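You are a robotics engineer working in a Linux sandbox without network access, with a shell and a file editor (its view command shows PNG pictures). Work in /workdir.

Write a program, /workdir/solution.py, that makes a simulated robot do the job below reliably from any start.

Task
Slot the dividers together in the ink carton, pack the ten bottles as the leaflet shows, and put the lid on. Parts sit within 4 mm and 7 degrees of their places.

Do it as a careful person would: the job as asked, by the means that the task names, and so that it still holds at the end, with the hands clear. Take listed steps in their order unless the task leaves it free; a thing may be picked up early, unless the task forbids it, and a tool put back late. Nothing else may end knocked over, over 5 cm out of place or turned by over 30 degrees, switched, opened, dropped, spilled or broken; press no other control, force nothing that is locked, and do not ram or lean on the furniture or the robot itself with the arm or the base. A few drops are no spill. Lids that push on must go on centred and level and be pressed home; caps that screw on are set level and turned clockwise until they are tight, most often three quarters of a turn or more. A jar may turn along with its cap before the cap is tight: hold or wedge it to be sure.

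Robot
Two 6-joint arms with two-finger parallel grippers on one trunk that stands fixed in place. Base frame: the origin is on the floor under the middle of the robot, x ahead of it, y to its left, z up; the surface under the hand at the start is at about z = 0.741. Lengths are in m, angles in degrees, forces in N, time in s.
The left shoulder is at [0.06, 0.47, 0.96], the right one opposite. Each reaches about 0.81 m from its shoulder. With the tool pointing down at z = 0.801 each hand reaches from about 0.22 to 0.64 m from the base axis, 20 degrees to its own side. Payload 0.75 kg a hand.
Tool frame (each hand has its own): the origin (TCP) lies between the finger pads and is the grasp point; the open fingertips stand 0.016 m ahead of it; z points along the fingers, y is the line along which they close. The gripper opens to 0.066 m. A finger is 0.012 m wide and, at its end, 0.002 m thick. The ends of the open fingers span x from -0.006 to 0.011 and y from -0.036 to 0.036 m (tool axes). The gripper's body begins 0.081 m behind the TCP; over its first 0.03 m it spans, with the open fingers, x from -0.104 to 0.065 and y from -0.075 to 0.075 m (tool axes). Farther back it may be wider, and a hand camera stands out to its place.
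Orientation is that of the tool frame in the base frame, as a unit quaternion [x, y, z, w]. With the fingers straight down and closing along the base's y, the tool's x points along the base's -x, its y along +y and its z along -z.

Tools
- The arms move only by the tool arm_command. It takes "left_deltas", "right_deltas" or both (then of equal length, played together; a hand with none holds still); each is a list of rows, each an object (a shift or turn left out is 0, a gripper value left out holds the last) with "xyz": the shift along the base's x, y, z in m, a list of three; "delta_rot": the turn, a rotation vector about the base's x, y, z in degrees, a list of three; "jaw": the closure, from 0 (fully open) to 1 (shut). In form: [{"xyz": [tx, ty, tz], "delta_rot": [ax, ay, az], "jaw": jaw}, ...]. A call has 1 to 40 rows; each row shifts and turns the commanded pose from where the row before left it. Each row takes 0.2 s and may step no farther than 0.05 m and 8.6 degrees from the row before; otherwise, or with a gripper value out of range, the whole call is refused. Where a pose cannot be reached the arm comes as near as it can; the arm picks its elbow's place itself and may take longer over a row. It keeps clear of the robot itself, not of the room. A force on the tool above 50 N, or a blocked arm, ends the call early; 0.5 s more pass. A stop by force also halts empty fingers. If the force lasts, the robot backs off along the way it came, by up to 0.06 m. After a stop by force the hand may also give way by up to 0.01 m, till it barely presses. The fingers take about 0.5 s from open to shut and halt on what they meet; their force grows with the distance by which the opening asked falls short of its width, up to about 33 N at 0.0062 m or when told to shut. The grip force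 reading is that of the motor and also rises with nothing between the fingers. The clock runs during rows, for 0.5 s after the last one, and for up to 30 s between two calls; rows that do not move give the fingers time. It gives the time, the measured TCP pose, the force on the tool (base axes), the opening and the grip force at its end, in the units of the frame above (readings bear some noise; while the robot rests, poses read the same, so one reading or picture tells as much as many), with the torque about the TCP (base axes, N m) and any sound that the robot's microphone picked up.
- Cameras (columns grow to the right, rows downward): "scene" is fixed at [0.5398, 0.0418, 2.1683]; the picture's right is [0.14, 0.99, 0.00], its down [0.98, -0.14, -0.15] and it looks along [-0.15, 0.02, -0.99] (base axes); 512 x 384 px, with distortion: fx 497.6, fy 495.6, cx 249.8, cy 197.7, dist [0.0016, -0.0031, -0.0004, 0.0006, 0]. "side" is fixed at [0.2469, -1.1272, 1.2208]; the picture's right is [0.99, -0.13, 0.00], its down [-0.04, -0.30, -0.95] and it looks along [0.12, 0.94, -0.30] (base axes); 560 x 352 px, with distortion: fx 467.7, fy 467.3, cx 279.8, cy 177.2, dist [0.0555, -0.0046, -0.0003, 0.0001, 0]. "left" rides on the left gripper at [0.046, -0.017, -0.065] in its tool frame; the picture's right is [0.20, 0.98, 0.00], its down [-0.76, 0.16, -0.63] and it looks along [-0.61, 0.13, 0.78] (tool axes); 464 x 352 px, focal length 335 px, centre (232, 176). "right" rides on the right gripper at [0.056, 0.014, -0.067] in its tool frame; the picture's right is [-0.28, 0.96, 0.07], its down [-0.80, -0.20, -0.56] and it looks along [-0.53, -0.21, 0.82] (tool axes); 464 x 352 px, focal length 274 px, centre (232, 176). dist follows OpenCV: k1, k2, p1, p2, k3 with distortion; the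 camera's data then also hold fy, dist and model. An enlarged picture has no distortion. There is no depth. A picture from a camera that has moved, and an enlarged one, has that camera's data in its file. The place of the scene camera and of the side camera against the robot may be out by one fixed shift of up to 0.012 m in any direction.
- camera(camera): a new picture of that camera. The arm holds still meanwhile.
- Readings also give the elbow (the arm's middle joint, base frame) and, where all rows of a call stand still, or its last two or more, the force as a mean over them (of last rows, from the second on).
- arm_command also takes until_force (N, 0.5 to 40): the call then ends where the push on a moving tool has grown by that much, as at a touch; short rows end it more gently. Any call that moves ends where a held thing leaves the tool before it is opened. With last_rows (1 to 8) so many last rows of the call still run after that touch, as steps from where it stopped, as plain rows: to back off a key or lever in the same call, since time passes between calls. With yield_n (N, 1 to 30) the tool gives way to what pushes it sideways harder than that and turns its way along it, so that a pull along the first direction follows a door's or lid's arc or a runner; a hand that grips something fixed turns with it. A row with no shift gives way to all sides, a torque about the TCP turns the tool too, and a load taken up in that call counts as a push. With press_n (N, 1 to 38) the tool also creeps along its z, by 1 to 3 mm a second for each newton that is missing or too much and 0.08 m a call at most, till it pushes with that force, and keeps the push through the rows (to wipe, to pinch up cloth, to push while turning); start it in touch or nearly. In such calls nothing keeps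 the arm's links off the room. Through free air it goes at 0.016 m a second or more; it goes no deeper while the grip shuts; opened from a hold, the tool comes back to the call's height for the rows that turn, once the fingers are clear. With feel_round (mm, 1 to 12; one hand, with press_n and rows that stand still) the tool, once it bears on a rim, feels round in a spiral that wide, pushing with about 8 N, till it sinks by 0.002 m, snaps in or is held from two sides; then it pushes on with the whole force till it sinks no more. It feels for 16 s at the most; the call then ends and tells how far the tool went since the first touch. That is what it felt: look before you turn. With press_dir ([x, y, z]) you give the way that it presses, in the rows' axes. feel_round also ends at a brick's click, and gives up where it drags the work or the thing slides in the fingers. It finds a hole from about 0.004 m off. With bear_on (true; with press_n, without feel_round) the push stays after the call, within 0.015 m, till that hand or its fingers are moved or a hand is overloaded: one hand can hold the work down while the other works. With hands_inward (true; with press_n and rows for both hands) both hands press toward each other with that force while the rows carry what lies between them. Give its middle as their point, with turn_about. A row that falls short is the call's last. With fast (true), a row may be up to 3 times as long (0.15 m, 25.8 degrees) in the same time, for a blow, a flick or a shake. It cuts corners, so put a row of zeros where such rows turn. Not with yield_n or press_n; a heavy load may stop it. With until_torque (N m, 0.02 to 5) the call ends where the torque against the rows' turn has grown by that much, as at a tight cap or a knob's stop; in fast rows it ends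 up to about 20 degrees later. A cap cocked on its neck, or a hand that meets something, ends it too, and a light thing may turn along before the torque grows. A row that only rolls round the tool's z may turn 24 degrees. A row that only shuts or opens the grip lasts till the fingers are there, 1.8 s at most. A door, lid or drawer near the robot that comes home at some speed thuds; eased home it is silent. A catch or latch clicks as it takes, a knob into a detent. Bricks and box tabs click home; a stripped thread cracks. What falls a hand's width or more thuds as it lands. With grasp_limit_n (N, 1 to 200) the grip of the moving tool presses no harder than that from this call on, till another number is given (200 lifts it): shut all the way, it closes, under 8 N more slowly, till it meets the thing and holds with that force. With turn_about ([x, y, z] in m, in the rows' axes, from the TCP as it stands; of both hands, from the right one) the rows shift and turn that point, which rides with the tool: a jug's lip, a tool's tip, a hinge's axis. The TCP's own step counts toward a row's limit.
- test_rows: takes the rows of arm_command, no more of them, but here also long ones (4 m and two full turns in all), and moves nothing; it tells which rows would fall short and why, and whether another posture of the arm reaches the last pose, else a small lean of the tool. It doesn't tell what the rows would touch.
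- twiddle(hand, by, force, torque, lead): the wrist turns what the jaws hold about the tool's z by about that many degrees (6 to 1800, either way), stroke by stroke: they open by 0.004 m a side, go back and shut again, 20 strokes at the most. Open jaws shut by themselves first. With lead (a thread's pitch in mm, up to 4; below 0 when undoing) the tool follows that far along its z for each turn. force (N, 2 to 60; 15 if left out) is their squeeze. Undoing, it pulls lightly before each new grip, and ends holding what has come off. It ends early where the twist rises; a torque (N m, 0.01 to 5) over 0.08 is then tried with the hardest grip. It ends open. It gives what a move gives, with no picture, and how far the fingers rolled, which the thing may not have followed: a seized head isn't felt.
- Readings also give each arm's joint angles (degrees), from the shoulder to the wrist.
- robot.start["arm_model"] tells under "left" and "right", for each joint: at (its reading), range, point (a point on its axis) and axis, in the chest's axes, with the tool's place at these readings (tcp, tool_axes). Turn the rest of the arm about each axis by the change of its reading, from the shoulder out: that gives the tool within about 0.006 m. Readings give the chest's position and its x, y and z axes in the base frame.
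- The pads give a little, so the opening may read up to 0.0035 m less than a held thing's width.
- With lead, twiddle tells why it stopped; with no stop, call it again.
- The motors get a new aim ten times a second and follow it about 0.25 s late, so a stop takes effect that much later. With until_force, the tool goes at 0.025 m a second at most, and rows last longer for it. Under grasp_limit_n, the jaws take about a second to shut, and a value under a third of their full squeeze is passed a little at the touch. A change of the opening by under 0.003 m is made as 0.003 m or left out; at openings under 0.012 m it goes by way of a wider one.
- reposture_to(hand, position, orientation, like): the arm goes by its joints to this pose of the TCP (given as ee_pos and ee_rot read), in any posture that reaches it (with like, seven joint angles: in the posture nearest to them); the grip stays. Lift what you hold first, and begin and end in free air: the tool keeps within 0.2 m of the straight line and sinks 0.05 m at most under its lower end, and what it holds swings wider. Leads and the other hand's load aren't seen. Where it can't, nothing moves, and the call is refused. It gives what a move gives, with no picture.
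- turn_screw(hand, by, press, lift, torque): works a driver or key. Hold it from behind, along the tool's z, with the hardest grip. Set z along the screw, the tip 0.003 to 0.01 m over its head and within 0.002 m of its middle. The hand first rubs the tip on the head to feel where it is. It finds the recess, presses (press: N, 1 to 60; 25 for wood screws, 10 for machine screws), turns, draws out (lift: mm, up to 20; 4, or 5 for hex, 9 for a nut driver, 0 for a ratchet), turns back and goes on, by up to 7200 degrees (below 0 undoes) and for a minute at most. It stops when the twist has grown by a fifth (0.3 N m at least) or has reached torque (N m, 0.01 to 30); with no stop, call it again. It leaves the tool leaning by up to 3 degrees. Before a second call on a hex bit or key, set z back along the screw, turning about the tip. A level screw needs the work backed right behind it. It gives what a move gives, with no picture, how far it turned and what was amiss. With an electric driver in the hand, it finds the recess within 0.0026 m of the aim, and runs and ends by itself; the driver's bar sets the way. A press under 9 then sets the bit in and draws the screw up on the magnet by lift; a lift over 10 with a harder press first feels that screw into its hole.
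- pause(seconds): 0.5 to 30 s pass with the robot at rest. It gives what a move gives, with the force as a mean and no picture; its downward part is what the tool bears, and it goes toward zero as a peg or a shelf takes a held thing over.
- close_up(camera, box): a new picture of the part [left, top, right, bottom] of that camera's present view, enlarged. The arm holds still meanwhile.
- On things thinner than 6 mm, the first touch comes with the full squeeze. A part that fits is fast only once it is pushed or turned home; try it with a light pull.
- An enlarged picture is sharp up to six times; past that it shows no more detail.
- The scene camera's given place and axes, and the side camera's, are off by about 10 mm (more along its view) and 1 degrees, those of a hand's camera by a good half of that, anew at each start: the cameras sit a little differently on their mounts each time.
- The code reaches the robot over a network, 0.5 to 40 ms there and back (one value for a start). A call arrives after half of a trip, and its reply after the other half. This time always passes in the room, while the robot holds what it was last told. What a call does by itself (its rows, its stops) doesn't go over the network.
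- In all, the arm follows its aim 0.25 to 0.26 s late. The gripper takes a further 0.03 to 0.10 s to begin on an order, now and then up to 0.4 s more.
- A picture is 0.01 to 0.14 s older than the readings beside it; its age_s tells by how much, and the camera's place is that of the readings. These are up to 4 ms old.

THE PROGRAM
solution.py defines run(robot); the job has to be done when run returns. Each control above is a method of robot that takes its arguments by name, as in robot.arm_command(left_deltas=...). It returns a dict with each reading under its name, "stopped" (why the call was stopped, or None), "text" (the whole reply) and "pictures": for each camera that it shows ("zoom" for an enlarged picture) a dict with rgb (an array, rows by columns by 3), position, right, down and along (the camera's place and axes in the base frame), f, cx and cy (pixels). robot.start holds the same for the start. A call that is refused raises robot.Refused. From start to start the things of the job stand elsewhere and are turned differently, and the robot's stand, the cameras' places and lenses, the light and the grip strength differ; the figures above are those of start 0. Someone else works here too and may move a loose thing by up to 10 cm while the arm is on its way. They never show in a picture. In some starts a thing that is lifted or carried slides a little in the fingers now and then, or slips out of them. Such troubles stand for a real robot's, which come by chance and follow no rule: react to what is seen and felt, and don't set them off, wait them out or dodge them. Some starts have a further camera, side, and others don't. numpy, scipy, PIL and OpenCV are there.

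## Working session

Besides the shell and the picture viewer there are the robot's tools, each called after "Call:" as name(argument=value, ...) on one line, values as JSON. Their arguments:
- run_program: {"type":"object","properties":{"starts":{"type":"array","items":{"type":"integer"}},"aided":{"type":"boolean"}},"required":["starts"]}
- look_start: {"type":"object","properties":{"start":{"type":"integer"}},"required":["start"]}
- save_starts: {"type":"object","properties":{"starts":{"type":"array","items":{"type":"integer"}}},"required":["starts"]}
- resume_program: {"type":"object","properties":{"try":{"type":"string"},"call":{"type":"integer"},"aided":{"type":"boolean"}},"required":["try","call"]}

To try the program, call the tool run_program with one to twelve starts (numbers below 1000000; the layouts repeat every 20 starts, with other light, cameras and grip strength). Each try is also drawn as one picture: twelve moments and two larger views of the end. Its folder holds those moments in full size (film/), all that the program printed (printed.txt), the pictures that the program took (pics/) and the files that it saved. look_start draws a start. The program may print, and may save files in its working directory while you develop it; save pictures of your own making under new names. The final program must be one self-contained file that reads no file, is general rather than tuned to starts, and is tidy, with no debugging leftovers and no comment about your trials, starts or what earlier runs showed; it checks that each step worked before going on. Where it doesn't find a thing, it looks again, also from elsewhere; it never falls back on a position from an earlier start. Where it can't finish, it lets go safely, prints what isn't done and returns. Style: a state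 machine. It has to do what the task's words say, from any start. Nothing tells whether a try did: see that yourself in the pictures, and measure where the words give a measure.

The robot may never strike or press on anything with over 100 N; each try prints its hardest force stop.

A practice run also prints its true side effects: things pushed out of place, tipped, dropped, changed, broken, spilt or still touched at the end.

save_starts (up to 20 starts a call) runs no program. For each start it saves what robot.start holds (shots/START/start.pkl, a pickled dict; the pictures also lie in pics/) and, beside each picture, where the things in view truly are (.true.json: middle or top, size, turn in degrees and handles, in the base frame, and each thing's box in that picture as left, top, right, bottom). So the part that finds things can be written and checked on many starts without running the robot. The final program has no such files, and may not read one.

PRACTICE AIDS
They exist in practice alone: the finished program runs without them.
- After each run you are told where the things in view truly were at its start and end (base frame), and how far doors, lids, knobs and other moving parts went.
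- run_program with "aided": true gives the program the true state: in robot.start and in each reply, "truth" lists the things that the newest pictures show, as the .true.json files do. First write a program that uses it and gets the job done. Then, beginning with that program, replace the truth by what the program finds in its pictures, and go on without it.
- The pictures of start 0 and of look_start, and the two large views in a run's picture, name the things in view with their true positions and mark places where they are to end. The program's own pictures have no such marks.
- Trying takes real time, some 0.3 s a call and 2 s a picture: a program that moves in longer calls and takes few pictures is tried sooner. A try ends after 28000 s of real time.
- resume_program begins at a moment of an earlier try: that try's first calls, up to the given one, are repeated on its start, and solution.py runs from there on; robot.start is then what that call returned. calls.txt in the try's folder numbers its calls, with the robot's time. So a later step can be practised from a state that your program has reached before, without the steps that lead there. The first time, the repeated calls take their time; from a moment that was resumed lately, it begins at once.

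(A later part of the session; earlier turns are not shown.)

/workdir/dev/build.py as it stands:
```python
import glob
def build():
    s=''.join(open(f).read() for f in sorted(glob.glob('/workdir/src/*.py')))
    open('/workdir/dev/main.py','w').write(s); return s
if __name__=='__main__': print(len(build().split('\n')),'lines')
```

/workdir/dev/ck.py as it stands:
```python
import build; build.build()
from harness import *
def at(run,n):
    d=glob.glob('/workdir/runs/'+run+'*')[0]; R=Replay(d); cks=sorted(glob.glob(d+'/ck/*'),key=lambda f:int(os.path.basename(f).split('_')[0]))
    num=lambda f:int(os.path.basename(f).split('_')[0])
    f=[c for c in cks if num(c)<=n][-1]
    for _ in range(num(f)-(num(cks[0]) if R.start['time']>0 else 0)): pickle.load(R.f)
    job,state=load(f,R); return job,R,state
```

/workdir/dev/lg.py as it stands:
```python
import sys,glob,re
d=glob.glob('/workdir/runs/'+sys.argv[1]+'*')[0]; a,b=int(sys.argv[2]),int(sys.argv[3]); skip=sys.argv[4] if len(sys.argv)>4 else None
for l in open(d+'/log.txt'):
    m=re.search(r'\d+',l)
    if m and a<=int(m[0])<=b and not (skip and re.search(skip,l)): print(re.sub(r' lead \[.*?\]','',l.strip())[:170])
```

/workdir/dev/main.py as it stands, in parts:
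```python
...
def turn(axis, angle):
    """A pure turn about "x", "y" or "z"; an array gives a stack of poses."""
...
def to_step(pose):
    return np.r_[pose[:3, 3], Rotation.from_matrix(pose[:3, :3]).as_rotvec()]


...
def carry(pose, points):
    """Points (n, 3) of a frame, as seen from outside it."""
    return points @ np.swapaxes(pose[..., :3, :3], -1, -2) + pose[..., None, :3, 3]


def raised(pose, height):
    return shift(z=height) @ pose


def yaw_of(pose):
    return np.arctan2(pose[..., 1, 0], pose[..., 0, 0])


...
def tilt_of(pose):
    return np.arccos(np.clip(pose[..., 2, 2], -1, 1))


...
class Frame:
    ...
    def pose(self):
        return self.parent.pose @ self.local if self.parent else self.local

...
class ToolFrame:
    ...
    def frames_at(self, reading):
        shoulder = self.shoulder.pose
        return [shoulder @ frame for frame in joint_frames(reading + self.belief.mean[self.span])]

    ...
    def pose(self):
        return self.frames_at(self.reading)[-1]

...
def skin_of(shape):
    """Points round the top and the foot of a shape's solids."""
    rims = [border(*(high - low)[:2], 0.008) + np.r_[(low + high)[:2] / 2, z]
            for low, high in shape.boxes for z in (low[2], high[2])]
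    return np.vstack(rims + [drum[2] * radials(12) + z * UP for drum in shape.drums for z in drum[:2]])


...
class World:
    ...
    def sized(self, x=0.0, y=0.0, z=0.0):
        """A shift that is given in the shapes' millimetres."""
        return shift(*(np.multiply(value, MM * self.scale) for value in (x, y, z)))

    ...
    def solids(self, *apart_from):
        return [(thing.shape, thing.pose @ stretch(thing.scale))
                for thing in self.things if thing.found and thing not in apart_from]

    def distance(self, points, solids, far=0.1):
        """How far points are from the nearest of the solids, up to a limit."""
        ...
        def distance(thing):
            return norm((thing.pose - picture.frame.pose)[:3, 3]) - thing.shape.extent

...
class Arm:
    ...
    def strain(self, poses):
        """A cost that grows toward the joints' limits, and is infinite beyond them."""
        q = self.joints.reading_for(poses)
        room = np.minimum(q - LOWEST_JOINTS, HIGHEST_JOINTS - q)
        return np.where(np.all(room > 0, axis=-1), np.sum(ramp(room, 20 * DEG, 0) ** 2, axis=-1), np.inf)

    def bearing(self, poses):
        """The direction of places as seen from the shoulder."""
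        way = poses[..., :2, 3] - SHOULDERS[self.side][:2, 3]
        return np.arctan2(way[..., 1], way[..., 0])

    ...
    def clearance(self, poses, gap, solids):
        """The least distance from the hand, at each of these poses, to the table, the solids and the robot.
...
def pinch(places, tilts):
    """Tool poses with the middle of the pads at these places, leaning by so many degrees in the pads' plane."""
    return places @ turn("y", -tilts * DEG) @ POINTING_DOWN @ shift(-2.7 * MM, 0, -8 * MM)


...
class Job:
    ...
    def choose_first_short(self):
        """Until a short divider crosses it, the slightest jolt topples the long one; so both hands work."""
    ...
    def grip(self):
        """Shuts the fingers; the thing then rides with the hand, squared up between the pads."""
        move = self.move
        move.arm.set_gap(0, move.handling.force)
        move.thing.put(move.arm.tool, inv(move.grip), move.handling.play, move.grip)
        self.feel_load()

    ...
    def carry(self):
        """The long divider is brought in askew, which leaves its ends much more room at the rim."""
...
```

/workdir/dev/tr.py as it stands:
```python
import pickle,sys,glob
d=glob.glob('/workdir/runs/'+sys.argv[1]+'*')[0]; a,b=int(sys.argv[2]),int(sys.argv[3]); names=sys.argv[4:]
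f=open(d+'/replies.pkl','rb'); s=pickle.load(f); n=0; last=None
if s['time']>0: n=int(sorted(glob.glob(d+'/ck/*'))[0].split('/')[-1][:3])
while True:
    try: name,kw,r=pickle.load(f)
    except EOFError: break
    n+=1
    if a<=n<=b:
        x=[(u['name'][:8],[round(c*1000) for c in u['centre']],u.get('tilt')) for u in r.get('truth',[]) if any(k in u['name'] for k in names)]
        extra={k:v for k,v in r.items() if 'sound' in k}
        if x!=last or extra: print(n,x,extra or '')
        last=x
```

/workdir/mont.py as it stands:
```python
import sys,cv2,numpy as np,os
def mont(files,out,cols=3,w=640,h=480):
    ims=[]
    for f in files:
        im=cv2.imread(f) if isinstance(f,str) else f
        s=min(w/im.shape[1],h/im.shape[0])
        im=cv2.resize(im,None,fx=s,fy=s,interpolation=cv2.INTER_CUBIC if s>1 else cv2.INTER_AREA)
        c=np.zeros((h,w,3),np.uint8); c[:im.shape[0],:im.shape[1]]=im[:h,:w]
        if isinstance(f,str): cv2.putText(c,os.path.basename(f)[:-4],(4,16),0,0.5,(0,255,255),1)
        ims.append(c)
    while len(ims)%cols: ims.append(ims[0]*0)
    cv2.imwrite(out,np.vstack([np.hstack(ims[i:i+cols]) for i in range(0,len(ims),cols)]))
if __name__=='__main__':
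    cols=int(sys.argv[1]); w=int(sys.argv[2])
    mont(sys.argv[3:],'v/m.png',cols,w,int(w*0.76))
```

```bash
cd /workdir/dev; export OMP_NUM_THREADS=1; python3 lg.py 030_start303 520 600 | cut -c1-135 | head -90; ls ../runs/030_start303/ov
```

```text
mv 520 r [287.4 -63.5 867.7] off [1.1 2.4 2.3 0.5 -0.5 0] -+++-- gap 20.9 F [1.8 1.5 4.3]
mv 521 r [287.2 -63.9 858.6] off [1.1 2.5 2.4 0.3 -0.4 -0.1] -+++-- gap 20.9 F [1.4 1.9 2.8]
mv 522 r [288.4 -64.1 849.3] off [2.5 2.4 2.2 0.3 -0.6 0] -+++-- gap 20.9 F [0.9 2.6 4.7]
mv 523 r [286.2 -64.5 839.3] off [0.9 2 1.7 0.6 -0.2 0] ++++-- gap 20.9 F [0.4 1.5 5.1]
mv 524 r [286.6 -64 828.7] off [0.8 2.5 0.9 0.5 -0.2 -0.1] ++++-- gap 20.9 F [0.9 0.8 5.4]
mv 525 r [287.6 -63.6 820.8] off [1.5 2.9 1.4 0.4 -0.2 0] ++++-- gap 20.9 F [0.1 2 3.5]
mv 526 r [287.9 -63 819.5] off [1.9 3.5 2.1 0.6 -0.3 0] ++++-- gap 20.9 F [-1 -1.4 6.8]
526 t679 LOWER>release est [-1.2 -1.7 0.1 -0.1 0 0] true-est [-0.1 -0.4 0.5] tilt 0
mv 527 r [287.6 -63.2 818.5] off [1.6 3.3 1.1 0.5 -0.2 0] ++++-- gap 35.6 F [0.6 -0.1 3.9]
mv 528 r [287.3 -68 848.9] off [2.3 2.3 1.4 0.4 -0.1 -0.2] --+-++ gap 35.6 F [6.4 11.1 -4.8]
mv 529 r [283.4 -75.7 890] off [-0.5 2 2.4 0.3 -0.4 0] ----++ gap 65.9 F [5.2 9.6 -3.9]
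529 t682 RELEASE>verify
see 530 carton q0.88 n322 [0.1 0 -0.1 0 0 0] sd [0.1 0.1 0.2 0.1 0.1 0.1]
see 530 long divider q0.96 n147 [-0.1 0.3 -0.1 0.2 0 0.1] sd [0.4 1.1 0.4 1.2 0.2 0.1]
see 530 short divider q0.99 n48 [0 0.1 0 0.3 0 -0.1] sd [0.5 1.1 0.5 1.1 0.4 0.4]
see 530 short divider q0.99 n58 [0.2 0.1 0 0 0 0] sd [0.3 0.6 0.4 0.6 0.3 0.2]
see 530 short divider q0.97 n43 [0 0 0 0.1 0 -0.1] sd [0.4 1.1 0.4 1.1 0.4 0.5]
see 530 red bottle q0.90 n126 [1.1 0.8 1 0.1 0.4 0] sd [0.5 0.3 0.4 0.2 0.3 1]
see 530 blue bottle q0.94 n49 [0 -0.4 -0.2 -0.5 0.1 0.1] sd [0.5 0.8 0.4 0.5 0.2 2.6]
see 530 red bottle q0.89 n114 [0 -0.4 0 -0.2 -0.1 0] sd [0.4 0.3 0.3 0.2 0.2 1.4]
see 530 red bottle q0.89 n119 [-0.2 -0.2 0 0 -0.1 0] sd [0.3 0.4 0.3 0.3 0.2 1.6]
see 530 red bottle q0.89 n108 [-0.1 0 0 0.1 -0.1 0] sd [0.4 0.3 0.3 0.3 0.2 1.7]
see 530 blue bottle q0.92 n91 [-0.1 -0.2 0 -0.1 0 0] sd [0.6 0.5 0.3 0.3 0.2 2.4]
see 530 blue bottle q0.91 n87 [-0.1 0 -0.1 0.3 0 0] sd [0.5 0.6 0.3 0.4 0.2 2.4]
see 530 blue bottle q0.92 n87 [0 -0.1 0 0.1 0.1 0] sd [0.7 0.6 0.3 0.4 0.2 2.2]
see 530 black bottle q0.89 n98 [-0.2 -0.5 0 -0.3 0 0] sd [0.5 0.4 0.3 0.3 0.2 2.1]
see 530 black bottle q0.84 n109 [-0.1 0.1 -0.1 -0.2 -0.1 0.1] sd [0.4 0.5 0.3 0.3 0.2 2.2]
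530 t682 VERIFY>choose est [-0.4 -1.3 1.1 0.2 -0.3 0] true-est [-0.7 -0.6 -0.4] tilt 0
530 t682 CHOOSE>inspect left lid cost 1.8 at [625.8 274.3] -> seat [0 0 0] q [-55 39.1 71.5 -13.6 58.8 102.8] tilt 14
mv 531 r [221.3 -679 1028.4] off [1.3 1 -1.6 -0.5 -0.2 0.2] --+-++ gap 65.9 F [7 -7.8 1.9]
mv 532 l [611.1 271.7 868.9] off [2 1.5 -8.6 0.4 0.7 0.5] -+-+-+ gap 65.9 F [-16.5 6.9 0.7]
see 533 lid q0.93 n280 [-0.2 -0.3 0.1 0 0 -0.1] sd [0.3 0.1 0.2 0.1 0.1 0.1]
533 t694 INSPECT>grasp
mv 534 l [615.1 269.6 853.8] off [0.3 -1.4 0.6 0.1 0 0.1] +++--+ gap 29.9 F [3.7 -1.7 4.7]
mv 535 l [619.1 271.6 835.4] off [0 0.2 -0.4 -0.3 0.1 -0.1] ++---+ gap 29.9 F [-10.9 4.5 2.5]
mv 536 l [622.9 272.7 811.6] off [-1.5 0.6 -2.8 0.3 0.2 0.1] ++-+-- gap 29.9 F [-16.5 6 2.7]
mv 537 l [625.9 271.9 810.4] off [0.3 -0.3 0.8 -0.2 -0.1 0.1] ++---+ gap 29.9 F [-15.6 6.1 2.6]
mv 538 l [626.7 271.4 810.3] off [0.8 -0.5 0 -0.1 -0.2 0] ++---+ gap 0 F [-16.9 6.3 1.4]
PRINT 538 Setback: the lid is not in the fingers.
mv 539 l [627.2 271.2 810.4] off [1.3 -0.7 0.1 -0.1 -0.3 0] ++---+ gap 29.9 F [-9.8 3.6 2.5]
mv 540 l [626.7 271.7 904.1] off [-0.5 0.4 -0.6 -0.1 0.1 -0.2] +---++ gap 29.9 F [-2.9 0.5 -6.2]
540 t703 RECOVER>survey
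mv 541 l [222.9 679.1 1034.2] off [2.9 -0.9 4.2 1.1 -0.4 -0.1] +-+-+- gap 29.9 F [6.7 7.4 2.7]
see 551 carton q0.77 n752 [0 -0.3 0 0 0 0.1] sd [0.2 0.2 0.8 0 0 0.1]
see 551 rack q0.86 n319 [-0.1 0.3 0 0 0 0.1] sd [0.1 0.3 0.8 0.1 0 0.1]
551 t708 SURVEY>seek missing [] ['blue', 'black', 'red']
551 t708 SEEK>choose
551 t708 CHOOSE>inspect left lid cost 5.7 at [721.8 279] -> seat [0 0 0] q [-47.7 43.7 67.7 -35.1 67.3 119.1] tilt 31
mv 552 l [685.5 292.4 859.2] off [0.3 1.1 -10 0.2 1.2 0.4] -+---+ gap 65.9 F [-17.5 4.6 1.4]
see 553 lid q0.92 n307 [0.1 -0.6 0 0 0 -0.1] sd [0.5 0.1 0.2 0.1 0.1 0.1]
553 t713 INSPECT>grasp
mv 554 l [699 286.2 847] off [1.8 -0.3 -0.9 -0.1 -0.3 0] -+---+ gap 29.9 F [-1.6 0.8 2.9]
mv 555 l [704.3 284.8 830.8] off [-1.8 1.5 -1.7 0 0.2 0.1] -+-++- gap 29.9 F [-19.7 4.4 1.3]
mv 556 l [716 280.1 811.3] off [-0.9 0.8 -2.5 0.1 0.2 0.1] -+-++- gap 29.9 F [-21.9 6.4 1.6]
mv 557 l [719.4 278.2 809.2] off [0.1 -0.2 -0.3 0.1 0.3 0] -+-++- gap 29.9 F [-16.2 5.3 3.5]
mv 558 l [719.8 278.2 809] off [0.4 0 -0.2 0 0 0] -+-++- gap 6.5 F [-22.2 7 2.6]
558 t718 GRASP>take_up
mv 559 l [720.5 275.9 832] off [1.1 -2.3 0.7 -0.1 -0.6 -0.1] ---++- gap 6.5 F [1 -0.4 -7.2]
mv 560 l [718.9 276.7 914.3] off [-0.5 -1.7 -1.2 0 -0.1 0.3] ---++- gap 6.5 F [-3 0.8 -7.3]
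560 t721 TAKE_UP>carry
mv 561 l [357.7 -2.6 913.8] off [6.8 -0.3 -1.7 -0.3 -0.4 0.5] -++--+ gap 6.5 F [5.1 -1.8 7]
561 t725 CARRY>align
see 562 lid q0.23 n200 [0 0 0 0 0 0] sd [8.9 5.9 4.7 4.4 5.9 3.2] FAIL
PRINT 562 Setback: the lid does not sit in the fingers as it should.
562 t725 RECOVER>survey
mv 563 l [224 678.5 1028.3] off [4 -1.5 -1.7 0.1 0 0.1] ++++-- gap 6.5 F [0.2 -0.8 5]
see 573 carton q0.77 n612 [8.8 -7.5 0 0 0 2] sd [0.2 0.2 0.8 0 0 0.1]
see 573 rack q0.85 n319 [0 0 0 0 0 0] sd [0.1 0.3 0.8 0 0 0.1]
573 t732 SURVEY>seek missing [] ['blue', 'black', 'red']
573 t732 SEEK>carry
mv 574 l [340 -2 910.5] off [0.7 -1.8 -5 0 0.1 0.3] -++--+ gap 6.5 F [2.5 -3 5.4]
574 t739 CARRY>align
see 575 lid q0.47 n214 [-30 3.4 -1.4 2 20.9 4.3] sd [1.7 0.3 0.2 0.2 0.2 0.3]
mv 576 l [339.7 3 903.9] off [1.9 2.1 -8 0.9 -0.1 -0.2] ++--++ gap 6.5 F [-13.3 11.1 0.1]
mv 577 r [268.5 -127.9 950.6] off [3.8 -1.4 -5 -0.3 -0.3 -0.2] +++--- gap 65.9 F [1 0.8 5.9]
see 578 carton q0.66 n239 [-0.2 1.1 0 0 0 -0.1] sd [1.1 0.1 0.3 0.1 0.1 0.1]
see 578 lid q0.24 n436 [0 0 0 0 0 0] sd [1.7 0.5 0.4 0.2 0.2 0.3] FAIL
mv 579 l [338.6 0.1 895.4] off [0.1 0.1 0.5 0.1 0.3 0] -++--+ gap 6.5 F [0.7 0.1 3.9]
see 580 lid q0.16 n164 [27.2 -5.4 12.1 -2 -20.9 -4.3] sd [8.9 5.9 4.7 4.4 5.9 3.2] FAIL
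PRINT 580 Setback: the lid does not sit in the fingers as it should.
mv 581 l [338.8 -0.3 907.8] off [0.2 -0.4 3.1 -0.7 -0.9 0.1] ---++- gap 6.5 F [13.7 -13.2 -4.2]
581 t750 RECOVER>put_back
mv 582 l [719.6 276.7 907.2] off [0.3 -1.7 -8.3 0.1 1 0.4] +-+--+ gap 6.5 F [29.3 -7.7 -0.3]
mv 583 l [718.8 279.5 843.9] off [-0.5 1.1 -5.6 -0.2 0.2 0] +++--+ gap 6.5 F [6.1 -1.5 3.3]
mv 584 l [717.1 279.5 824.1] off [-2.2 1 -5.4 0.5 0.9 0] -+++-- gap 6.5 F [-10.1 2.3 3.4]
mv 585 l [719.8 278.7 822.7] off [1 0.2 -1.7 -0.1 -0.4 0.1] -++--+ gap 6.5 F [7.4 -2.2 2.2]
mv 586 l [719.4 278.6 822.4] off [0 0.1 -0.2 0.1 0.1 0.1] -+--++ gap 6.5 F [-23.5 6.9 0.8]
mv 587 l [717.6 277.5 805.4] off [-1.8 -1 -4.2 0 0.7 -0.1] +++--+ gap 6.5 F [-12.9 1.2 2.7]
mv 588 l [718.1 277.8 805.2] off [-1.3 -0.7 -4.4 -0.1 0.7 0.1] +++--+ gap 30.6 F [-22.4 5.1 2.1]
mv 589 l [705.8 281.5 835.2] off [2.1 -1.6 4.3 -0.1 -0.2 -0.2] +-+--+ gap 30.6 F [23 -6.7 -2.4]
562.png
578.png
580.png
```

```bash
cd /workdir; python3 mont.py 3 480 runs/030_start303/ov/{562,578,580}.png; cd dev; python3 tr.py 030_start303 531 590 lid carton | cut -c1-170 | head -30; ls ../runs/030_start303/film
```

```text
531 [('ink cart', [349, -4, 764], 0)] 
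561 [('ink cart', [338, -1, 764], 0)] 
563 [('ink cart', [337, -1, 764], 0)] 
00_0s.png
01_57s.png
02_93s.png
03_143s.png
04_180s.png
05_260s.png
06_324s.png
07_450s.png
08_554s.png
09_757s.png
10_889s.png
11_1035s.png
```

View /workdir/v/m.png

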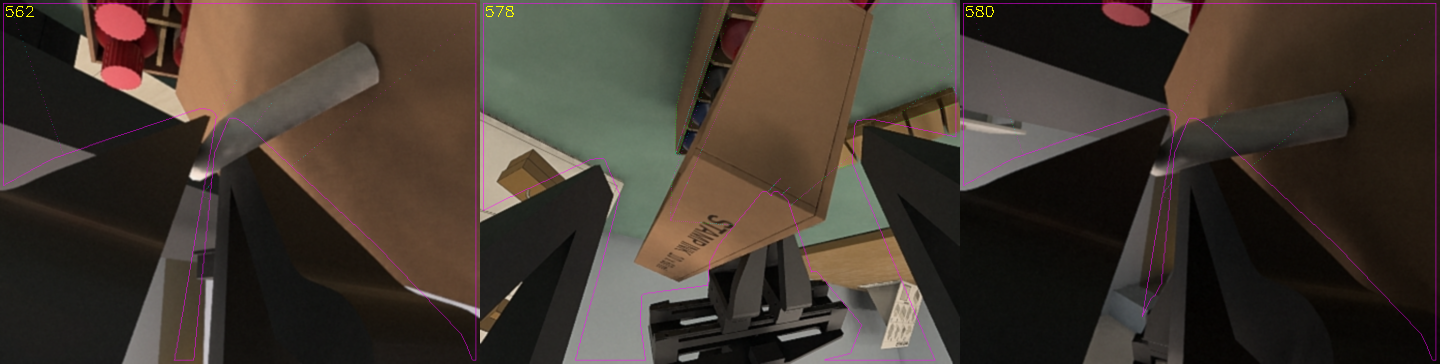

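```bash
cd /workdir; python3 mont.py 3 480 runs/030_start303/film/{09,10,11}*.png; cd dev; python3 lg.py 030_start303 589 640 'mv' | cut -c1-135 | head -20
```

```text
590 t766 PUT_BACK>recover
592 t768 RECOVER>survey
see 604 carton q0.78 n748 [0.1 -1.1 0 0 0 0.1] sd [0.2 0.2 0.8 0 0 0.1]
see 604 rack q0.86 n319 [0 0 0 0 0 0] sd [0.1 0.3 0.8 0 0 0.1]
604 t779 SURVEY>seek missing ['lid'] ['blue', 'black', 'red']
PRINT 627 Setback: not found: lid.
628 t817 RECOVER>survey
see 639 carton q0.78 n754 [0 0 0 0 0 0] sd [0.2 0.2 0.8 0 0 0.1]
see 639 rack q0.86 n319 [0 0 0 0 0 0] sd [0.1 0.3 0.8 0 0 0.1]
639 t822 SURVEY>seek missing ['lid'] ['blue', 'black', 'red']
```

View /workdir/v/m.png

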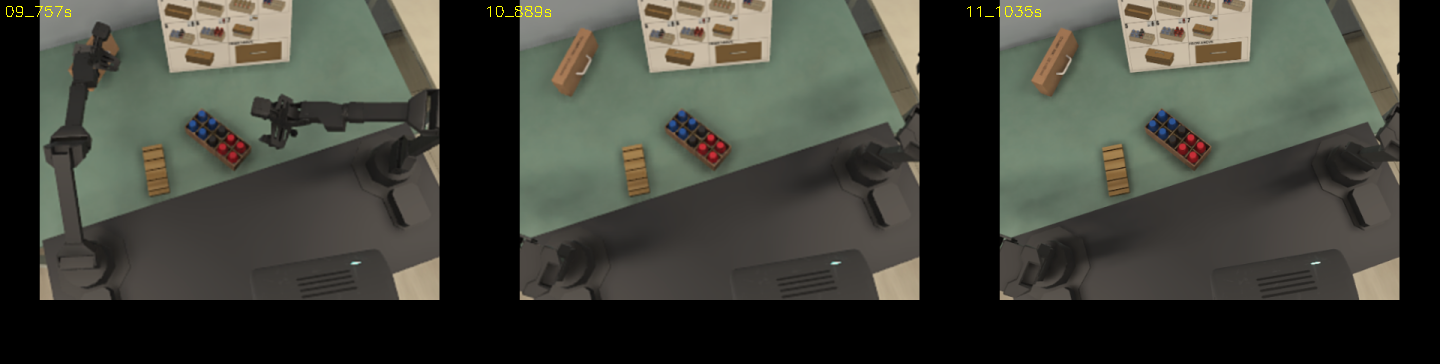

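```bash
cd /workdir/dev; export OMP_NUM_THREADS=1; cat > /tmp/a.py <<'E'
from ck import *
job,R,state=at('030_start303',560); w=job.world; m=job.move; A=m.arm
print(state,to_step(inv(m.grip@POINTING_DOWN))/U, 'table',w.table.pose[2,3])
def follow(r,**k):
    for q in r:
        p=A.joints.frames_at(q)[-1]@m.thing.local; sk=carry(p,w.scale*skin_of(LID))
        print(q/DEG,p[:3,3]*1000,'tilt %.0f low %.0f clear %.0f'%(tilt_of(p)/DEG,(sk[:,2].min()-w.table.pose[2,3])*1000,1000*w.distance(sk,w.solids(m.thing)).min()))
A.follow=follow; job.carry()
E
python3 - < /tmp/a.py | sed 's/  */ /g'; python3 lg.py 030_start305 85 240 'mv|see' | cut -c1-150
```

```text
carry [-35.5 -11.6 -64.8 -9.8 29.9 2.6] table 0.7347362904352913
[-15.4 52.5 35.6 -3.9 58.5 26.3] [721.2 276.9 860.7] tilt 0 low 126 clear 100
[-17.7 51.5 37.4 -6.0 59.8 32.5] [700.8 249.1 857.6] tilt 2 low 119 clear 67
[-20.0 50.5 39.2 -8.1 61.1 38.6] [679.3 222.4 854.9] tilt 4 low 113 clear 28
[-22.3 49.6 41.1 -10.2 62.5 44.8] [656.8 196.8 852.8] tilt 5 low 108 clear 10
[-24.6 48.6 42.9 -12.3 63.8 51.0] [633.2 172.3 851.2] tilt 7 low 103 clear -1
[-26.9 47.6 44.7 -14.4 65.1 57.1] [608.7 149.0 850.1] tilt 7 low 100 clear 8
[-29.2 46.6 46.5 -16.5 66.5 63.3] [583.2 126.8 849.4] tilt 8 low 98 clear 29
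[-31.5 45.6 48.3 -18.6 67.8 69.4] [556.9 105.9 849.1] tilt 8 low 97 clear 56
[-33.8 44.6 50.2 -20.7 69.1 75.6] [529.7 86.1 849.4] tilt 8 low 98 clear 29
[-36.1 43.6 52.0 -22.8 70.4 81.8] [501.7 67.7 850.0] tilt 7 low 99 clear 22
[-38.4 42.7 53.8 -24.9 71.8 87.9] [472.8 50.5 851.2] tilt 7 low 102 clear 22
[-40.8 41.7 55.6 -27.0 73.1 94.1] [443.2 34.6 852.8] tilt 5 low 107 clear 25
[-43.1 40.7 57.5 -29.1 74.4 100.2] [412.9 20.1 854.9] tilt 4 low 112 clear 27
[-45.4 39.7 59.3 -31.2 75.7 106.4] [381.8 7.1 857.5] tilt 2 low 118 clear 32
[-47.7 38.7 61.1 -33.3 77.1 112.5] [350.1 -4.4 860.7] tilt 0 low 126 clear 42
[-47.7 39.7 63.3 -33.7 74.4 114.3] [350.1 -4.4 840.7] tilt 0 low 106 clear 24
86 t201 LOWER>straighten est [-0.1 -1.7 27.9 -0.1 0 -17] true-est [-0.3 0.4 1.2] tilt 0
93 t206 STRAIGHTEN>lower est [1.4 2.9 18.3 0.6 -0.4 -0.2] true-est [-0.9 1 0.8] tilt 1
95 t208 LOWER>stand_up est [0.3 -0.8 0.8 0 -0.2 0.1] true-est [-0.2 0.8 1.3] tilt 0
105 t218 STAND_UP>lower est [1.1 2.6 11.9 0.6 -0.3 -0.1] true-est [-0.1 0.4 1.1] tilt 1
106 t219 LOWER>stand_up est [-0.6 -3.2 2 -0.5 0.1 0] true-est [0.6 0.7 1.1] tilt 0
116 t228 STAND_UP>lower est [2 1.4 9.6 0.2 -0.1 -0.1] true-est [-0.6 0.5 0.5] tilt 0
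117 t229 LOWER>stand_up est [-2 -3.7 1.3 -0.2 0 0.1] true-est [1.2 0.9 0.8] tilt 0
127 t238 STAND_UP>lower est [-0.7 0.6 9.1 0.5 -0.1 -0.1] true-est [0.3 0.5 1] tilt 1
128 t239 LOWER>stand_up est [0.1 -2.3 -0.1 -0.2 0 0.1] true-est [0 0 0.2] tilt 0
131 t243 STAND_UP>release est [0.2 -1.7 -0.2 0 0.1 0.3] true-est [-0.2 -0.6 0.3] tilt 0
134 t247 RELEASE>verify
135 t247 VERIFY>choose est [0.3 -1.5 0.1 0 0.1 0.2] true-est [-0.3 -0.7 0] tilt 0
135 t247 CHOOSE>choose_first_short
135 t247 CHOOSE_FIRST_SHORT>inspect left short divider cost 0.5 at [427.4 466.3] -> seat [-64.9 0 -90] q [-50.4 40.9 81.5 2.2 56.8 -22.3] tilt 0
137 t253 INSPECT>grasp
142 t258 GRASP>take_up
145 t261 TAKE_UP>carry
146 t264 CARRY>align
155 t270 ALIGN>lower est [-0.5 -1.1 57 0.2 -0.2 -0.1] true-est [-0.8 0.1 1.1] tilt 0
163 t278 LOWER>release est [0.1 -1.3 1.6 0.2 0.2 -0.1] true-est [1.2 1.7 0.5] tilt 0
166 t282 RELEASE>verify
167 t282 VERIFY>choose est [1.5 -0.1 2.8 -0.8 -0.9 -0.3] true-est [-0.6 0 0.2] tilt 1
167 t282 CHOOSE>inspect left short divider cost 0.6 at [396.3 482.1] -> seat [64.9 0 -90] q [-35.5 35.9 91.1 2.2 52.2 -7.8] tilt 0
169 t285 INSPECT>grasp
175 t291 GRASP>take_up
178 t294 TAKE_UP>carry
179 t298 CARRY>align
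190 t306 ALIGN>lower est [0.5 0.8 57.5 0.5 -0.1 0.1] true-est [-0.5 0.6 0.6] tilt 0
197 t313 LOWER>release est [-0.8 -3.3 1.3 -0.2 -0.2 0.1] true-est [-0.4 2.6 1.7] tilt 1
200 t318 RELEASE>verify
201 t318 VERIFY>choose est [-0.6 -1 2.6 -0.4 0.6 0.7] true-est [-1 0.9 0.5] tilt 1
201 t318 CHOOSE>inspect left short divider cost 0.6 at [365.2 496.6] -> seat [-21.6 0 -90] q [-45.6 39.2 84.8 2.2 55.2 -17.2] tilt 0
203 t321 INSPECT>grasp
208 t326 GRASP>take_up
211 t329 TAKE_UP>carry
212 t332 CARRY>align
221 t338 ALIGN>lower est [0.3 -1.2 62.3 -0.1 0 0.1] true-est [-0.6 -0.3 0.8] tilt 0
229 t346 LOWER>release est [0.4 -1.1 1.2 0.2 -0.1 0.2] true-est [0.2 2.4 0.8] tilt 0
232 t350 RELEASE>verify
PRINT 237 Setback: the short divider is not where it was put.
238 t360 RECOVER>survey
```

```bash
cd /workdir/dev; export OMP_NUM_THREADS=1; python3 tr.py 030_start305 85 240 long carton | cut -c1-120; python3 lg.py 030_start305 146 205 'rack|short' | cut -c1-125 | head -50
```

```text
85 [('ink cart', [428, 145, 763], 0), ('long div', [429, 144, 805], 0)] 
86 [('ink cart', [428, 145, 763], 0), ('long div', [429, 144, 793], 0)] 
87 [('ink cart', [428, 145, 763], 0), ('long div', [430, 143, 793], 0)] 
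89 [('ink cart', [428, 145, 763], 0), ('long div', [428, 145, 789], 0)] 
92 [('ink cart', [428, 145, 763], 0), ('long div', [425, 146, 787], 0)] 
93 [('ink cart', [428, 145, 763], 0), ('long div', [425, 147, 783], 1)] 
94 [('ink cart', [428, 145, 763], 0), ('long div', [428, 145, 772], 0)] 
95 [('ink cart', [428, 145, 763], 0), ('long div', [428, 145, 766], 0)] 
96 [('ink cart', [428, 145, 763], 0), ('long div', [429, 144, 765], 0)] 
97 [('ink cart', [428, 145, 763], 0), ('long div', [429, 144, 764], 2)] 
99 [('ink cart', [428, 145, 763], 0), ('long div', [430, 143, 764], 0)] 
100 [('ink cart', [428, 145, 763], 0), ('long div', [430, 143, 791], 0)] 
102 [('ink cart', [428, 145, 763], 0), ('long div', [431, 143, 781], 0)] 
103 [('ink cart', [428, 145, 763], 0), ('long div', [428, 144, 779], 0)] 
104 [('ink cart', [428, 145, 763], 0), ('long div', [425, 146, 777], 1)] 
105 [('ink cart', [428, 145, 763], 0), ('long div', [426, 147, 777], 1)] 
106 [('ink cart', [428, 145, 763], 0), ('long div', [430, 144, 767], 0)] 
107 [('ink cart', [428, 145, 763], 0), ('long div', [430, 144, 766], 0)] 
108 [('ink cart', [428, 145, 763], 0), ('long div', [430, 143, 764], 1)] 
110 [('ink cart', [428, 145, 763], 0), ('long div', [430, 144, 764], 1)] 
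111 [('ink cart', [428, 145, 763], 0), ('long div', [431, 143, 787], 1)] 
113 [('ink cart', [427, 144, 763], 0), ('long div', [428, 143, 780], 1)] 
114 [('ink cart', [427, 144, 763], 0), ('long div', [425, 146, 778], 0)] 
115 [('ink cart', [429, 146, 763], 0), ('long div', [427, 148, 776], 0)] 
116 [('ink cart', [429, 146, 763], 0), ('long div', [428, 148, 774], 0)] 
117 [('ink cart', [428, 144, 763], 0), ('long div', [430, 142, 766], 0)] 
118 [('ink cart', [428, 144, 763], 0), ('long div', [430, 142, 765], 0)] 
119 [('ink cart', [428, 144, 763], 0), ('long div', [429, 142, 764], 4)] 
121 [('ink cart', [428, 144, 763], 0), ('long div', [430, 142, 764], 0)] 
122 [('ink cart', [428, 144, 763], 0), ('long div', [430, 142, 784], 0)] 
124 [('ink cart', [428, 144, 763], 0), ('long div', [429, 143, 779], 0)] 
125 [('ink cart', [428, 144, 763], 0), ('long div', [426, 144, 774], 1)] 
127 [('ink cart', [428, 144, 763], 0), ('long div', [427, 144, 774], 1)] 
128 [('ink cart', [428, 144, 763], 0), ('long div', [430, 143, 764], 0)] 
156 [('ink cart', [429, 143, 763], 0), ('long div', [431, 142, 764], 1)] 
157 [('ink cart', [430, 142, 763], 0), ('long div', [431, 142, 764], 0)] 
158 [('ink cart', [429, 142, 763], 0), ('long div', [416, 149, 759], 35)] 
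159 [('ink cart', [429, 142, 763], 0), ('long div', [412, 151, 754], 53)] 
160 [('ink cart', [429, 142, 763], 0), ('long div', [413, 151, 753], 54)] 
161 [('ink cart', [428, 142, 763], 0), ('long div', [417, 149, 737], 90)] 
163 [('ink cart', [429, 142, 763], 0), ('long div', [418, 148, 737], 90)] 
191 [('ink cart', [430, 141, 763], 0), ('long div', [419, 148, 737], 90)] 
194 [('ink cart', [429, 142, 763], 0), ('long div', [419, 149, 737], 90)] 
195 [('ink cart', [430, 142, 763], 0), ('long div', [419, 148, 737], 90)] 
197 [('ink cart', [431, 141, 763], 0), ('long div', [420, 148, 737], 90)] 
223 [('ink cart', [432, 140, 763], 0), ('long div', [421, 147, 737], 90)] 
mv 146 l [382.7 89.9 883.5] off [-0.5 -0.2 -7.3 0.8 0.4 0.7] -+--++ gap 2 F [-8.5 11.7 -2]
146 t264 CARRY>align
mv 148 l [383.3 88.9 885.2] off [0.3 -1.2 2 0.1 -0.4 -0.4] +-+--+ gap 2 F [9.5 -12.3 0]
mv 149 l [381.9 89.5 864.5] off [-1.1 -0.6 -1.8 -0.2 -0.2 -0.2] +++--- gap 2 F [1.9 -1.7 4.9]
see 150 carton q0.92 n290 [-0.4 -0.5 0.1 0 0 0] sd [0.1 0.1 0.2 0.1 0.1 0.1]
see 150 long divider q0.79 n457 [-0.1 -0.4 0.2 -0.4 -0.1 0] sd [0.2 0.3 0.2 0.3 0.2 0.1]
mv 151 l [382.5 91.1 852.1] off [-0.8 1.6 -2.2 0.3 0.8 0.2] +++--- gap 2 F [-4.8 4.3 2.8]
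mv 152 l [383.8 91.2 850.5] off [0.5 1.4 -1.5 0.4 0 0.3] -+++-- gap 2 F [-3.6 5.5 2]
mv 153 l [382.6 90.3 849.6] off [-0.9 0.6 -0.8 0.3 0.2 0] -++--+ gap 2 F [-6.5 9.8 1.3]
mv 154 l [383.5 88.6 848.9] off [0.3 -0.9 -0.7 -0.1 -0.2 0] -++--+ gap 2 F [-2.9 3.1 3.3]
mv 155 l [383.3 88.8 847.6] off [-0.1 -0.3 -1.3 0 0 -0.1] +++-++ gap 2 F [-6.6 8.6 0.4]
155 t270 ALIGN>lower est [-0.5 -1.1 57 0.2 -0.2 -0.1] true-est [-0.8 0.1 1.1] tilt 0
mv 156 l [384.3 87.6 842.2] off [1 -2 0.6 -0.1 0.2 -0.1] +++--+ gap 2 F [-1.3 0.6 3.9]
mv 157 l [384.6 87.4 838.5] off [1.5 -2.9 2.3 -0.4 0 -0.3] +++--+ gap 2 F [1.4 -2.2 3.4]
mv 158 l [384.2 89 829] off [1.5 -2.1 1.5 -0.3 0.1 -0.2] +++--+ gap 2 F [0.7 -1.7 4.2]
mv 159 l [384.1 89.3 820.2] off [1.6 -2 2.3 -0.2 0.2 -0.2] +++--+ gap 2 F [1.3 -1.7 3.9]
mv 160 l [383.7 89.7 811.2] off [1.3 -1.7 2.2 -0.3 0.1 -0.2] +++--+ gap 2 F [1 -1.2 5.6]
mv 161 l [383.8 89.5 800.8] off [1.4 -1.8 0.7 -0.3 0.1 -0.2] +++--+ gap 2 F [1.1 -1.5 4.3]
mv 162 l [383.5 90 792.3] off [1.2 -1.3 1.2 -0.3 0.1 -0.2] +++--+ gap 2 F [-0.2 -1 5]
mv 163 l [383.9 89.5 792.3] off [1.6 -1.6 3.2 -0.5 0 -0.2] +++--+ gap 2 F [0.7 0.4 6.4]
163 t278 LOWER>release est [0.1 -1.3 1.6 0.2 0.2 -0.1] true-est [1.2 1.7 0.5] tilt 0
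mv 164 l [383.9 89.5 792.3] off [1.6 -1.6 3.2 -0.5 0 -0.2] +++--+ gap 16 F [2.7 -4.7 -0.3]
mv 165 l [386.2 88.9 823.8] off [2.3 -0.9 1.5 -0.1 -0.1 -0.1] +---++ gap 16 F [-0.8 0.8 -7.5]
mv 166 l [386.3 89 864] off [0.1 -0.2 0.2 0.1 0.1 0] +---++ gap 65.5 F [0.7 -0.3 -7]
166 t282 RELEASE>verify
see 167 carton q0.92 n316 [-1.3 -1.6 0.1 0 0 0.4] sd [0.1 0.1 0.2 0.1 0.1 0.1]
see 167 long divider q0.21 n450 [0 0 0 0 0 0] sd [0.2 0.3 0.3 0.4 0.2 0.1] FAIL
167 t282 VERIFY>choose est [1.5 -0.1 2.8 -0.8 -0.9 -0.3] true-est [-0.6 0 0.2] tilt 1
mv 168 l [387 463.9 865] off [-1.9 -2.6 2.6 0 -0.5 -0.1] +-++-- gap 65.5 F [10.6 -0.9 -2.2]
169 t285 INSPECT>grasp
mv 170 l [388.6 465.2 835] off [-0.2 -1.1 -2.5 -0.1 0.5 0] ++++-+ gap 16 F [1.9 -1.1 4.5]
mv 171 l [390 467.6 817.1] off [1.2 1.3 -2.4 -0.1 0 0.2] ++++-+ gap 16 F [1.6 -0.7 5.7]
mv 172 l [390.8 466.9 797.3] off [2 0.6 -0.2 0 0.1 0.3] -+++-- gap 16 F [1.7 -0.2 4.4]
mv 173 l [387.4 466.6 791] off [-1.4 0.4 -1.4 0 0.1 0.1] -+++-+ gap 16 F [2.5 0.8 2.9]
mv 174 l [389.2 465.8 791.2] off [0.8 -0.5 0 0.2 -0.2 -0.4] -+-+-+ gap 16 F [-7.2 1.4 3.7]
mv 175 l [390.1 465.6 791.3] off [0.9 -0.2 0.1 0 -0.2 0] -+-+-+ gap 2 F [-8 0.8 1.9]
175 t291 GRASP>take_up
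mv 176 l [389.6 465.1 815.3] off [0.4 -0.8 2.1 0 -0.3 0.2] ---+++ gap 2 F [-1.3 1.5 -7.9]
mv 178 l [389.2 464.7 899.7] off [0.4 -1.6 1.2 -0.4 -0.5 -0.2] ----++ gap 2 F [0.1 -1.5 -7]
178 t294 TAKE_UP>carry
mv 179 l [445.2 201.6 886.1] off [0.9 -0.8 -4.7 0.8 0.3 0.3] -+-+++ gap 2 F [-9.7 8.5 -0.1]
179 t298 CARRY>align
mv 181 l [443.1 201.5 884] off [-1 -1 1.9 0.1 -0.2 -0.1] +-+--+ gap 2 F [10.6 -8 -2.6]
mv 182 l [443.5 201.7 863.4] off [-0.6 -0.8 -1.6 0.2 0 -0.3] +++--+ gap 2 F [2.1 -1.1 4.3]
see 183 carton q0.92 n261 [0.3 -0.2 0.1 0 0 0] sd [0.2 0.2 0.2 0.1 0.1 0.1]
see 183 long divider q0.21 n321 [0 0 0 0 0 0] sd [0.2 0.3 0.3 0.4 0.2 0.1] FAIL
mv 184 l [444.4 203.6 852.6] off [0 0.9 -0.5 0.2 0 0.1] +++--+ gap 2 F [1.7 -1.9 4.3]
mv 185 l [443.2 202.4 851.7] off [-1.1 -0.5 -0.9 -0.1 0.5 0] -++--+ gap 2 F [-3.4 1.3 2.4]
mv 186 l [443.9 203.1 851.1] off [-0.3 0.4 -0.6 0.1 0.1 -0.1] -+++-- gap 2 F [1.7 -0.6 3.7]
mv 187 l [443.8 203.1 850] off [-0.5 0.3 -1.1 0.1 0.2 -0.1] -+++-- gap 2 F [-1.9 1.2 3.6]
```

```bash
cd /workdir/dev; export OMP_NUM_THREADS=1; cat ed.py; grep -h "FIRST_SHORT" ../runs/030*/log.txt -H | cut -c9-130; cat > /tmp/a.py <<'E'
from ck import *
for run,n in (('030_start305',135),('030_start311',153),('030_start314',119)):
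    job,R,state=at(run,n); w=job.world; pl=job.planner
    job.long=w.long_divider; w.long_divider.seat=job.move.seat
    job.choose_first_short(); m=job.move; H=m.arm.partner; d=w.long_divider
    print(run,state,w.carton.pose[:2,3]*1000,yaw_of(w.carton.pose)/DEG,H.side,H.bearing(d.pose)/DEG,norm((d.pose-SHOULDERS[H.side])[:2,3]))
    for along in (-85,-75,-45,0,45,75,85):
        s=''
        for tilt in range(-60,61,10):
            best='   . '
            for f in (0,np.pi):
                t=d.pose@pinch(w.sized(along,0,CARD_HEIGHT-6)@turn('z',f),tilt*(1 if f==0 else -1))
                if np.isfinite(H.strain(t)): best='%4.0f%s'%(H.clearance(t,0.028,w.solids(d))*1000,' ' if np.isfinite(H.strain(raised(t,CARRYING_HEIGHT))) else '^')
            s+=best
        print('%4d'%along,s)
E
python3 - < /tmp/a.py
```

```text
def rep(f,*pairs):
    f='/workdir/src/'+f if '/' not in f else f
    import glob; f=glob.glob(f+'*')[0]; s=open(f).read()
    for a,b in zip(pairs[::2],pairs[1::2]):
        assert s.count(a)==1,(s.count(a),a)
        s=s.replace(a,b)
    open(f,'w').write(s)
def between(f,a,b,new):
    import glob; f=glob.glob('/workdir/src/'+f+'*')[0]; s=open(f).read()
    i=s.index(a); j=s.index(b,i) if b else len(s)
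    open(f,'w').write(s[:i]+new+s[j:])
030_start300/log.txt:101 t204 CHOOSE_FIRST_SHORT>steady left short divider cost 1 at [324.8 398.5] -> seat [-65.3 0 90] q 
030_start301/log.txt:124 t221 CHOOSE_FIRST_SHORT>steady left short divider cost 1.3 at [462.2 362.1] -> seat [62.7 0 -90] 
030_start302/log.txt:174 t316 CHOOSE_FIRST_SHORT>steady left short divider cost 1 at [340.3 374.9] -> seat [66.1 0 -90] q 
030_start303/log.txt:101 t203 CHOOSE_FIRST_SHORT>steady left short divider cost 1.1 at [346.3 221.5] -> seat [-64.1 0 90] 
030_start305/log.txt:135 t247 CHOOSE_FIRST_SHORT>inspect left short divider cost 0.5 at [427.4 466.3] -> seat [-64.9 0 -90
030_start308/log.txt:124 t231 CHOOSE_FIRST_SHORT>steady left short divider cost 1.3 at [406.3 235.3] -> seat [-65.4 0 90] 
030_start311/log.txt:153 t273 CHOOSE_FIRST_SHORT>inspect left short divider cost 0.9 at [335.4 409.9] -> seat [-61.8 0 -90
030_start314/log.txt:119 t214 CHOOSE_FIRST_SHORT>inspect left short divider cost 1 at [317.7 305] -> seat [-62.6 0 -90] q 
030_start315/log.txt:185 t295 CHOOSE_FIRST_SHORT>steady left short divider cost 0.4 at [446.7 187.5] -> seat [61.8 0 -90] 
030_start316/log.txt:122 t231 CHOOSE_FIRST_SHORT>steady left short divider cost 1.3 at [383.6 470.8] -> seat [-62 0 90] q 
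030_start317/log.txt:120 t234 CHOOSE_FIRST_SHORT>steady left short divider cost 1.4 at [391.5 437.9] -> seat [61.6 0 -90] 
030_start305 choose [428.0 139.7] 62.068401066451194 right 58.76613674807044 0.7125119529872833
 -85    .    .    .    .    .    .    .    .    .    .    .    .    . 
 -75    .    .    .    .    .    .    .    .    .    .    .    .    . 
 -45    .    .    .    .    .    .    .    .    .    .    .    .    . 
   0    .    .   -1^   .    .    .    .    .    .    .    .    .    . 
  45    .    .    7   12    .    .    .    .    .    .    .    .    . 
  75    .    .    .    5   14    .    .    .    .    .    .    .    . 
  85    .    .    .    5    8    .    .    .    .    .    .    .    . 
030_start311 choose [310.0  40.6] 60.56554871043596 right 63.820952688547784 0.5684478059810831
 -85    .    .    .   12   13^   .    .    .    .    .    .    .    . 
 -75    .    .    .   12   13    .    .    .    .    .    .    .    . 
 -45    .    .    .   11   13   14^   .    .    .    .    .    .    . 
   0    .    .    .    .   13   14   15    .    .    .    .    .    . 
  45    .    .    .    .   13   14   15   14    .    .    .    .    . 
  75    .    .    .    .   13   14   15   14   12    .    .    .    . 
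  85    .    .    .    .    8   10   13   14   12    .    .    .    . 
030_start314 choose [350.3  39.5] 59.9684539742933 right 60.3392433009331 0.5858179133161634
 -85    .    .   10   13    .    .    .    .    .    .    .    .    . 
 -75    .    .   10   13   15^   .    .    .    .    .    .    .    . 
 -45    .    .    .   13   15    .    .    .    .    .    .    .    . 
   0    .    .    .   13   15   16   17^   .    .    .    .    .    . 
  45    .    .    .    .   15   16   16   16^   .    .    .    .    . 
  75    .    .    .    .   14   16   16   15   14^   .    .    .    . 
  85    .    .    .    .    7   10   12   14   13    .    .    .    . 
```

```bash
cd /workdir/dev; cat surveys.py; head -30 t_rack.py; ls /tmp/*.pkl /tmp/sv* 2>/dev/null | head -30
```

```text
import sys,pickle,glob,time,os; sys.path[:0]=['/workdir/dev','/workdir']
import build; build.build()
from dbg import *
from mont import mont
np.set_printoptions(precision=2,suppress=True,linewidth=170)
def surveys():
    for d in sorted(glob.glob('/workdir/runs/010_*')):
        s=pickle.load(open(d+'/survey.pkl','rb')); yield d.split('start')[1],stitch(s['full'],s['tiles']),camera_pose(s['full']),s['truth']
    for d in ('126','47'):
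        s=pickle.load(open(f'/workdir/runs/012_start{d}/cal.pkl','rb')); yield d,s['big'],camera_pose(s['whole']),s['truth']
from harness import *
R=Replay('/workdir/runs/020_start113'); job=Job(R); w=job.world
to=World.try_out
def t2(s,p,t,pose,*a):
    m=to(s,p,t,pose,*a)
    if t is w.rack or t in w.dividers:
        q=m or s.match(p,t); print(t.name,pose[:2,3]*1000,round(yaw_of(pose)/DEG),'res %.2f'%(p.resemblance(t.shape,pose@stretch(s.scale)) if t.shape.probes else 0),q and ('q %.2f n %d'%(q.quality,q.count),q.pose[:2,3]*1000,round(yaw_of(q.pose)/DEG)))
    return m
World.try_out=t2
lose=World.lose; World.lose=lambda s,t:None
job.survey(); p=job.overview
cv2.imwrite('/workdir/v/a.png',overlay(w,p,[w.rack]+[d for d in w.dividers if d.found],k=4,crop=120))
/tmp/D101.pkl
/tmp/j2.pkl
/tmp/keep.pkl
/tmp/sag.pkl
```

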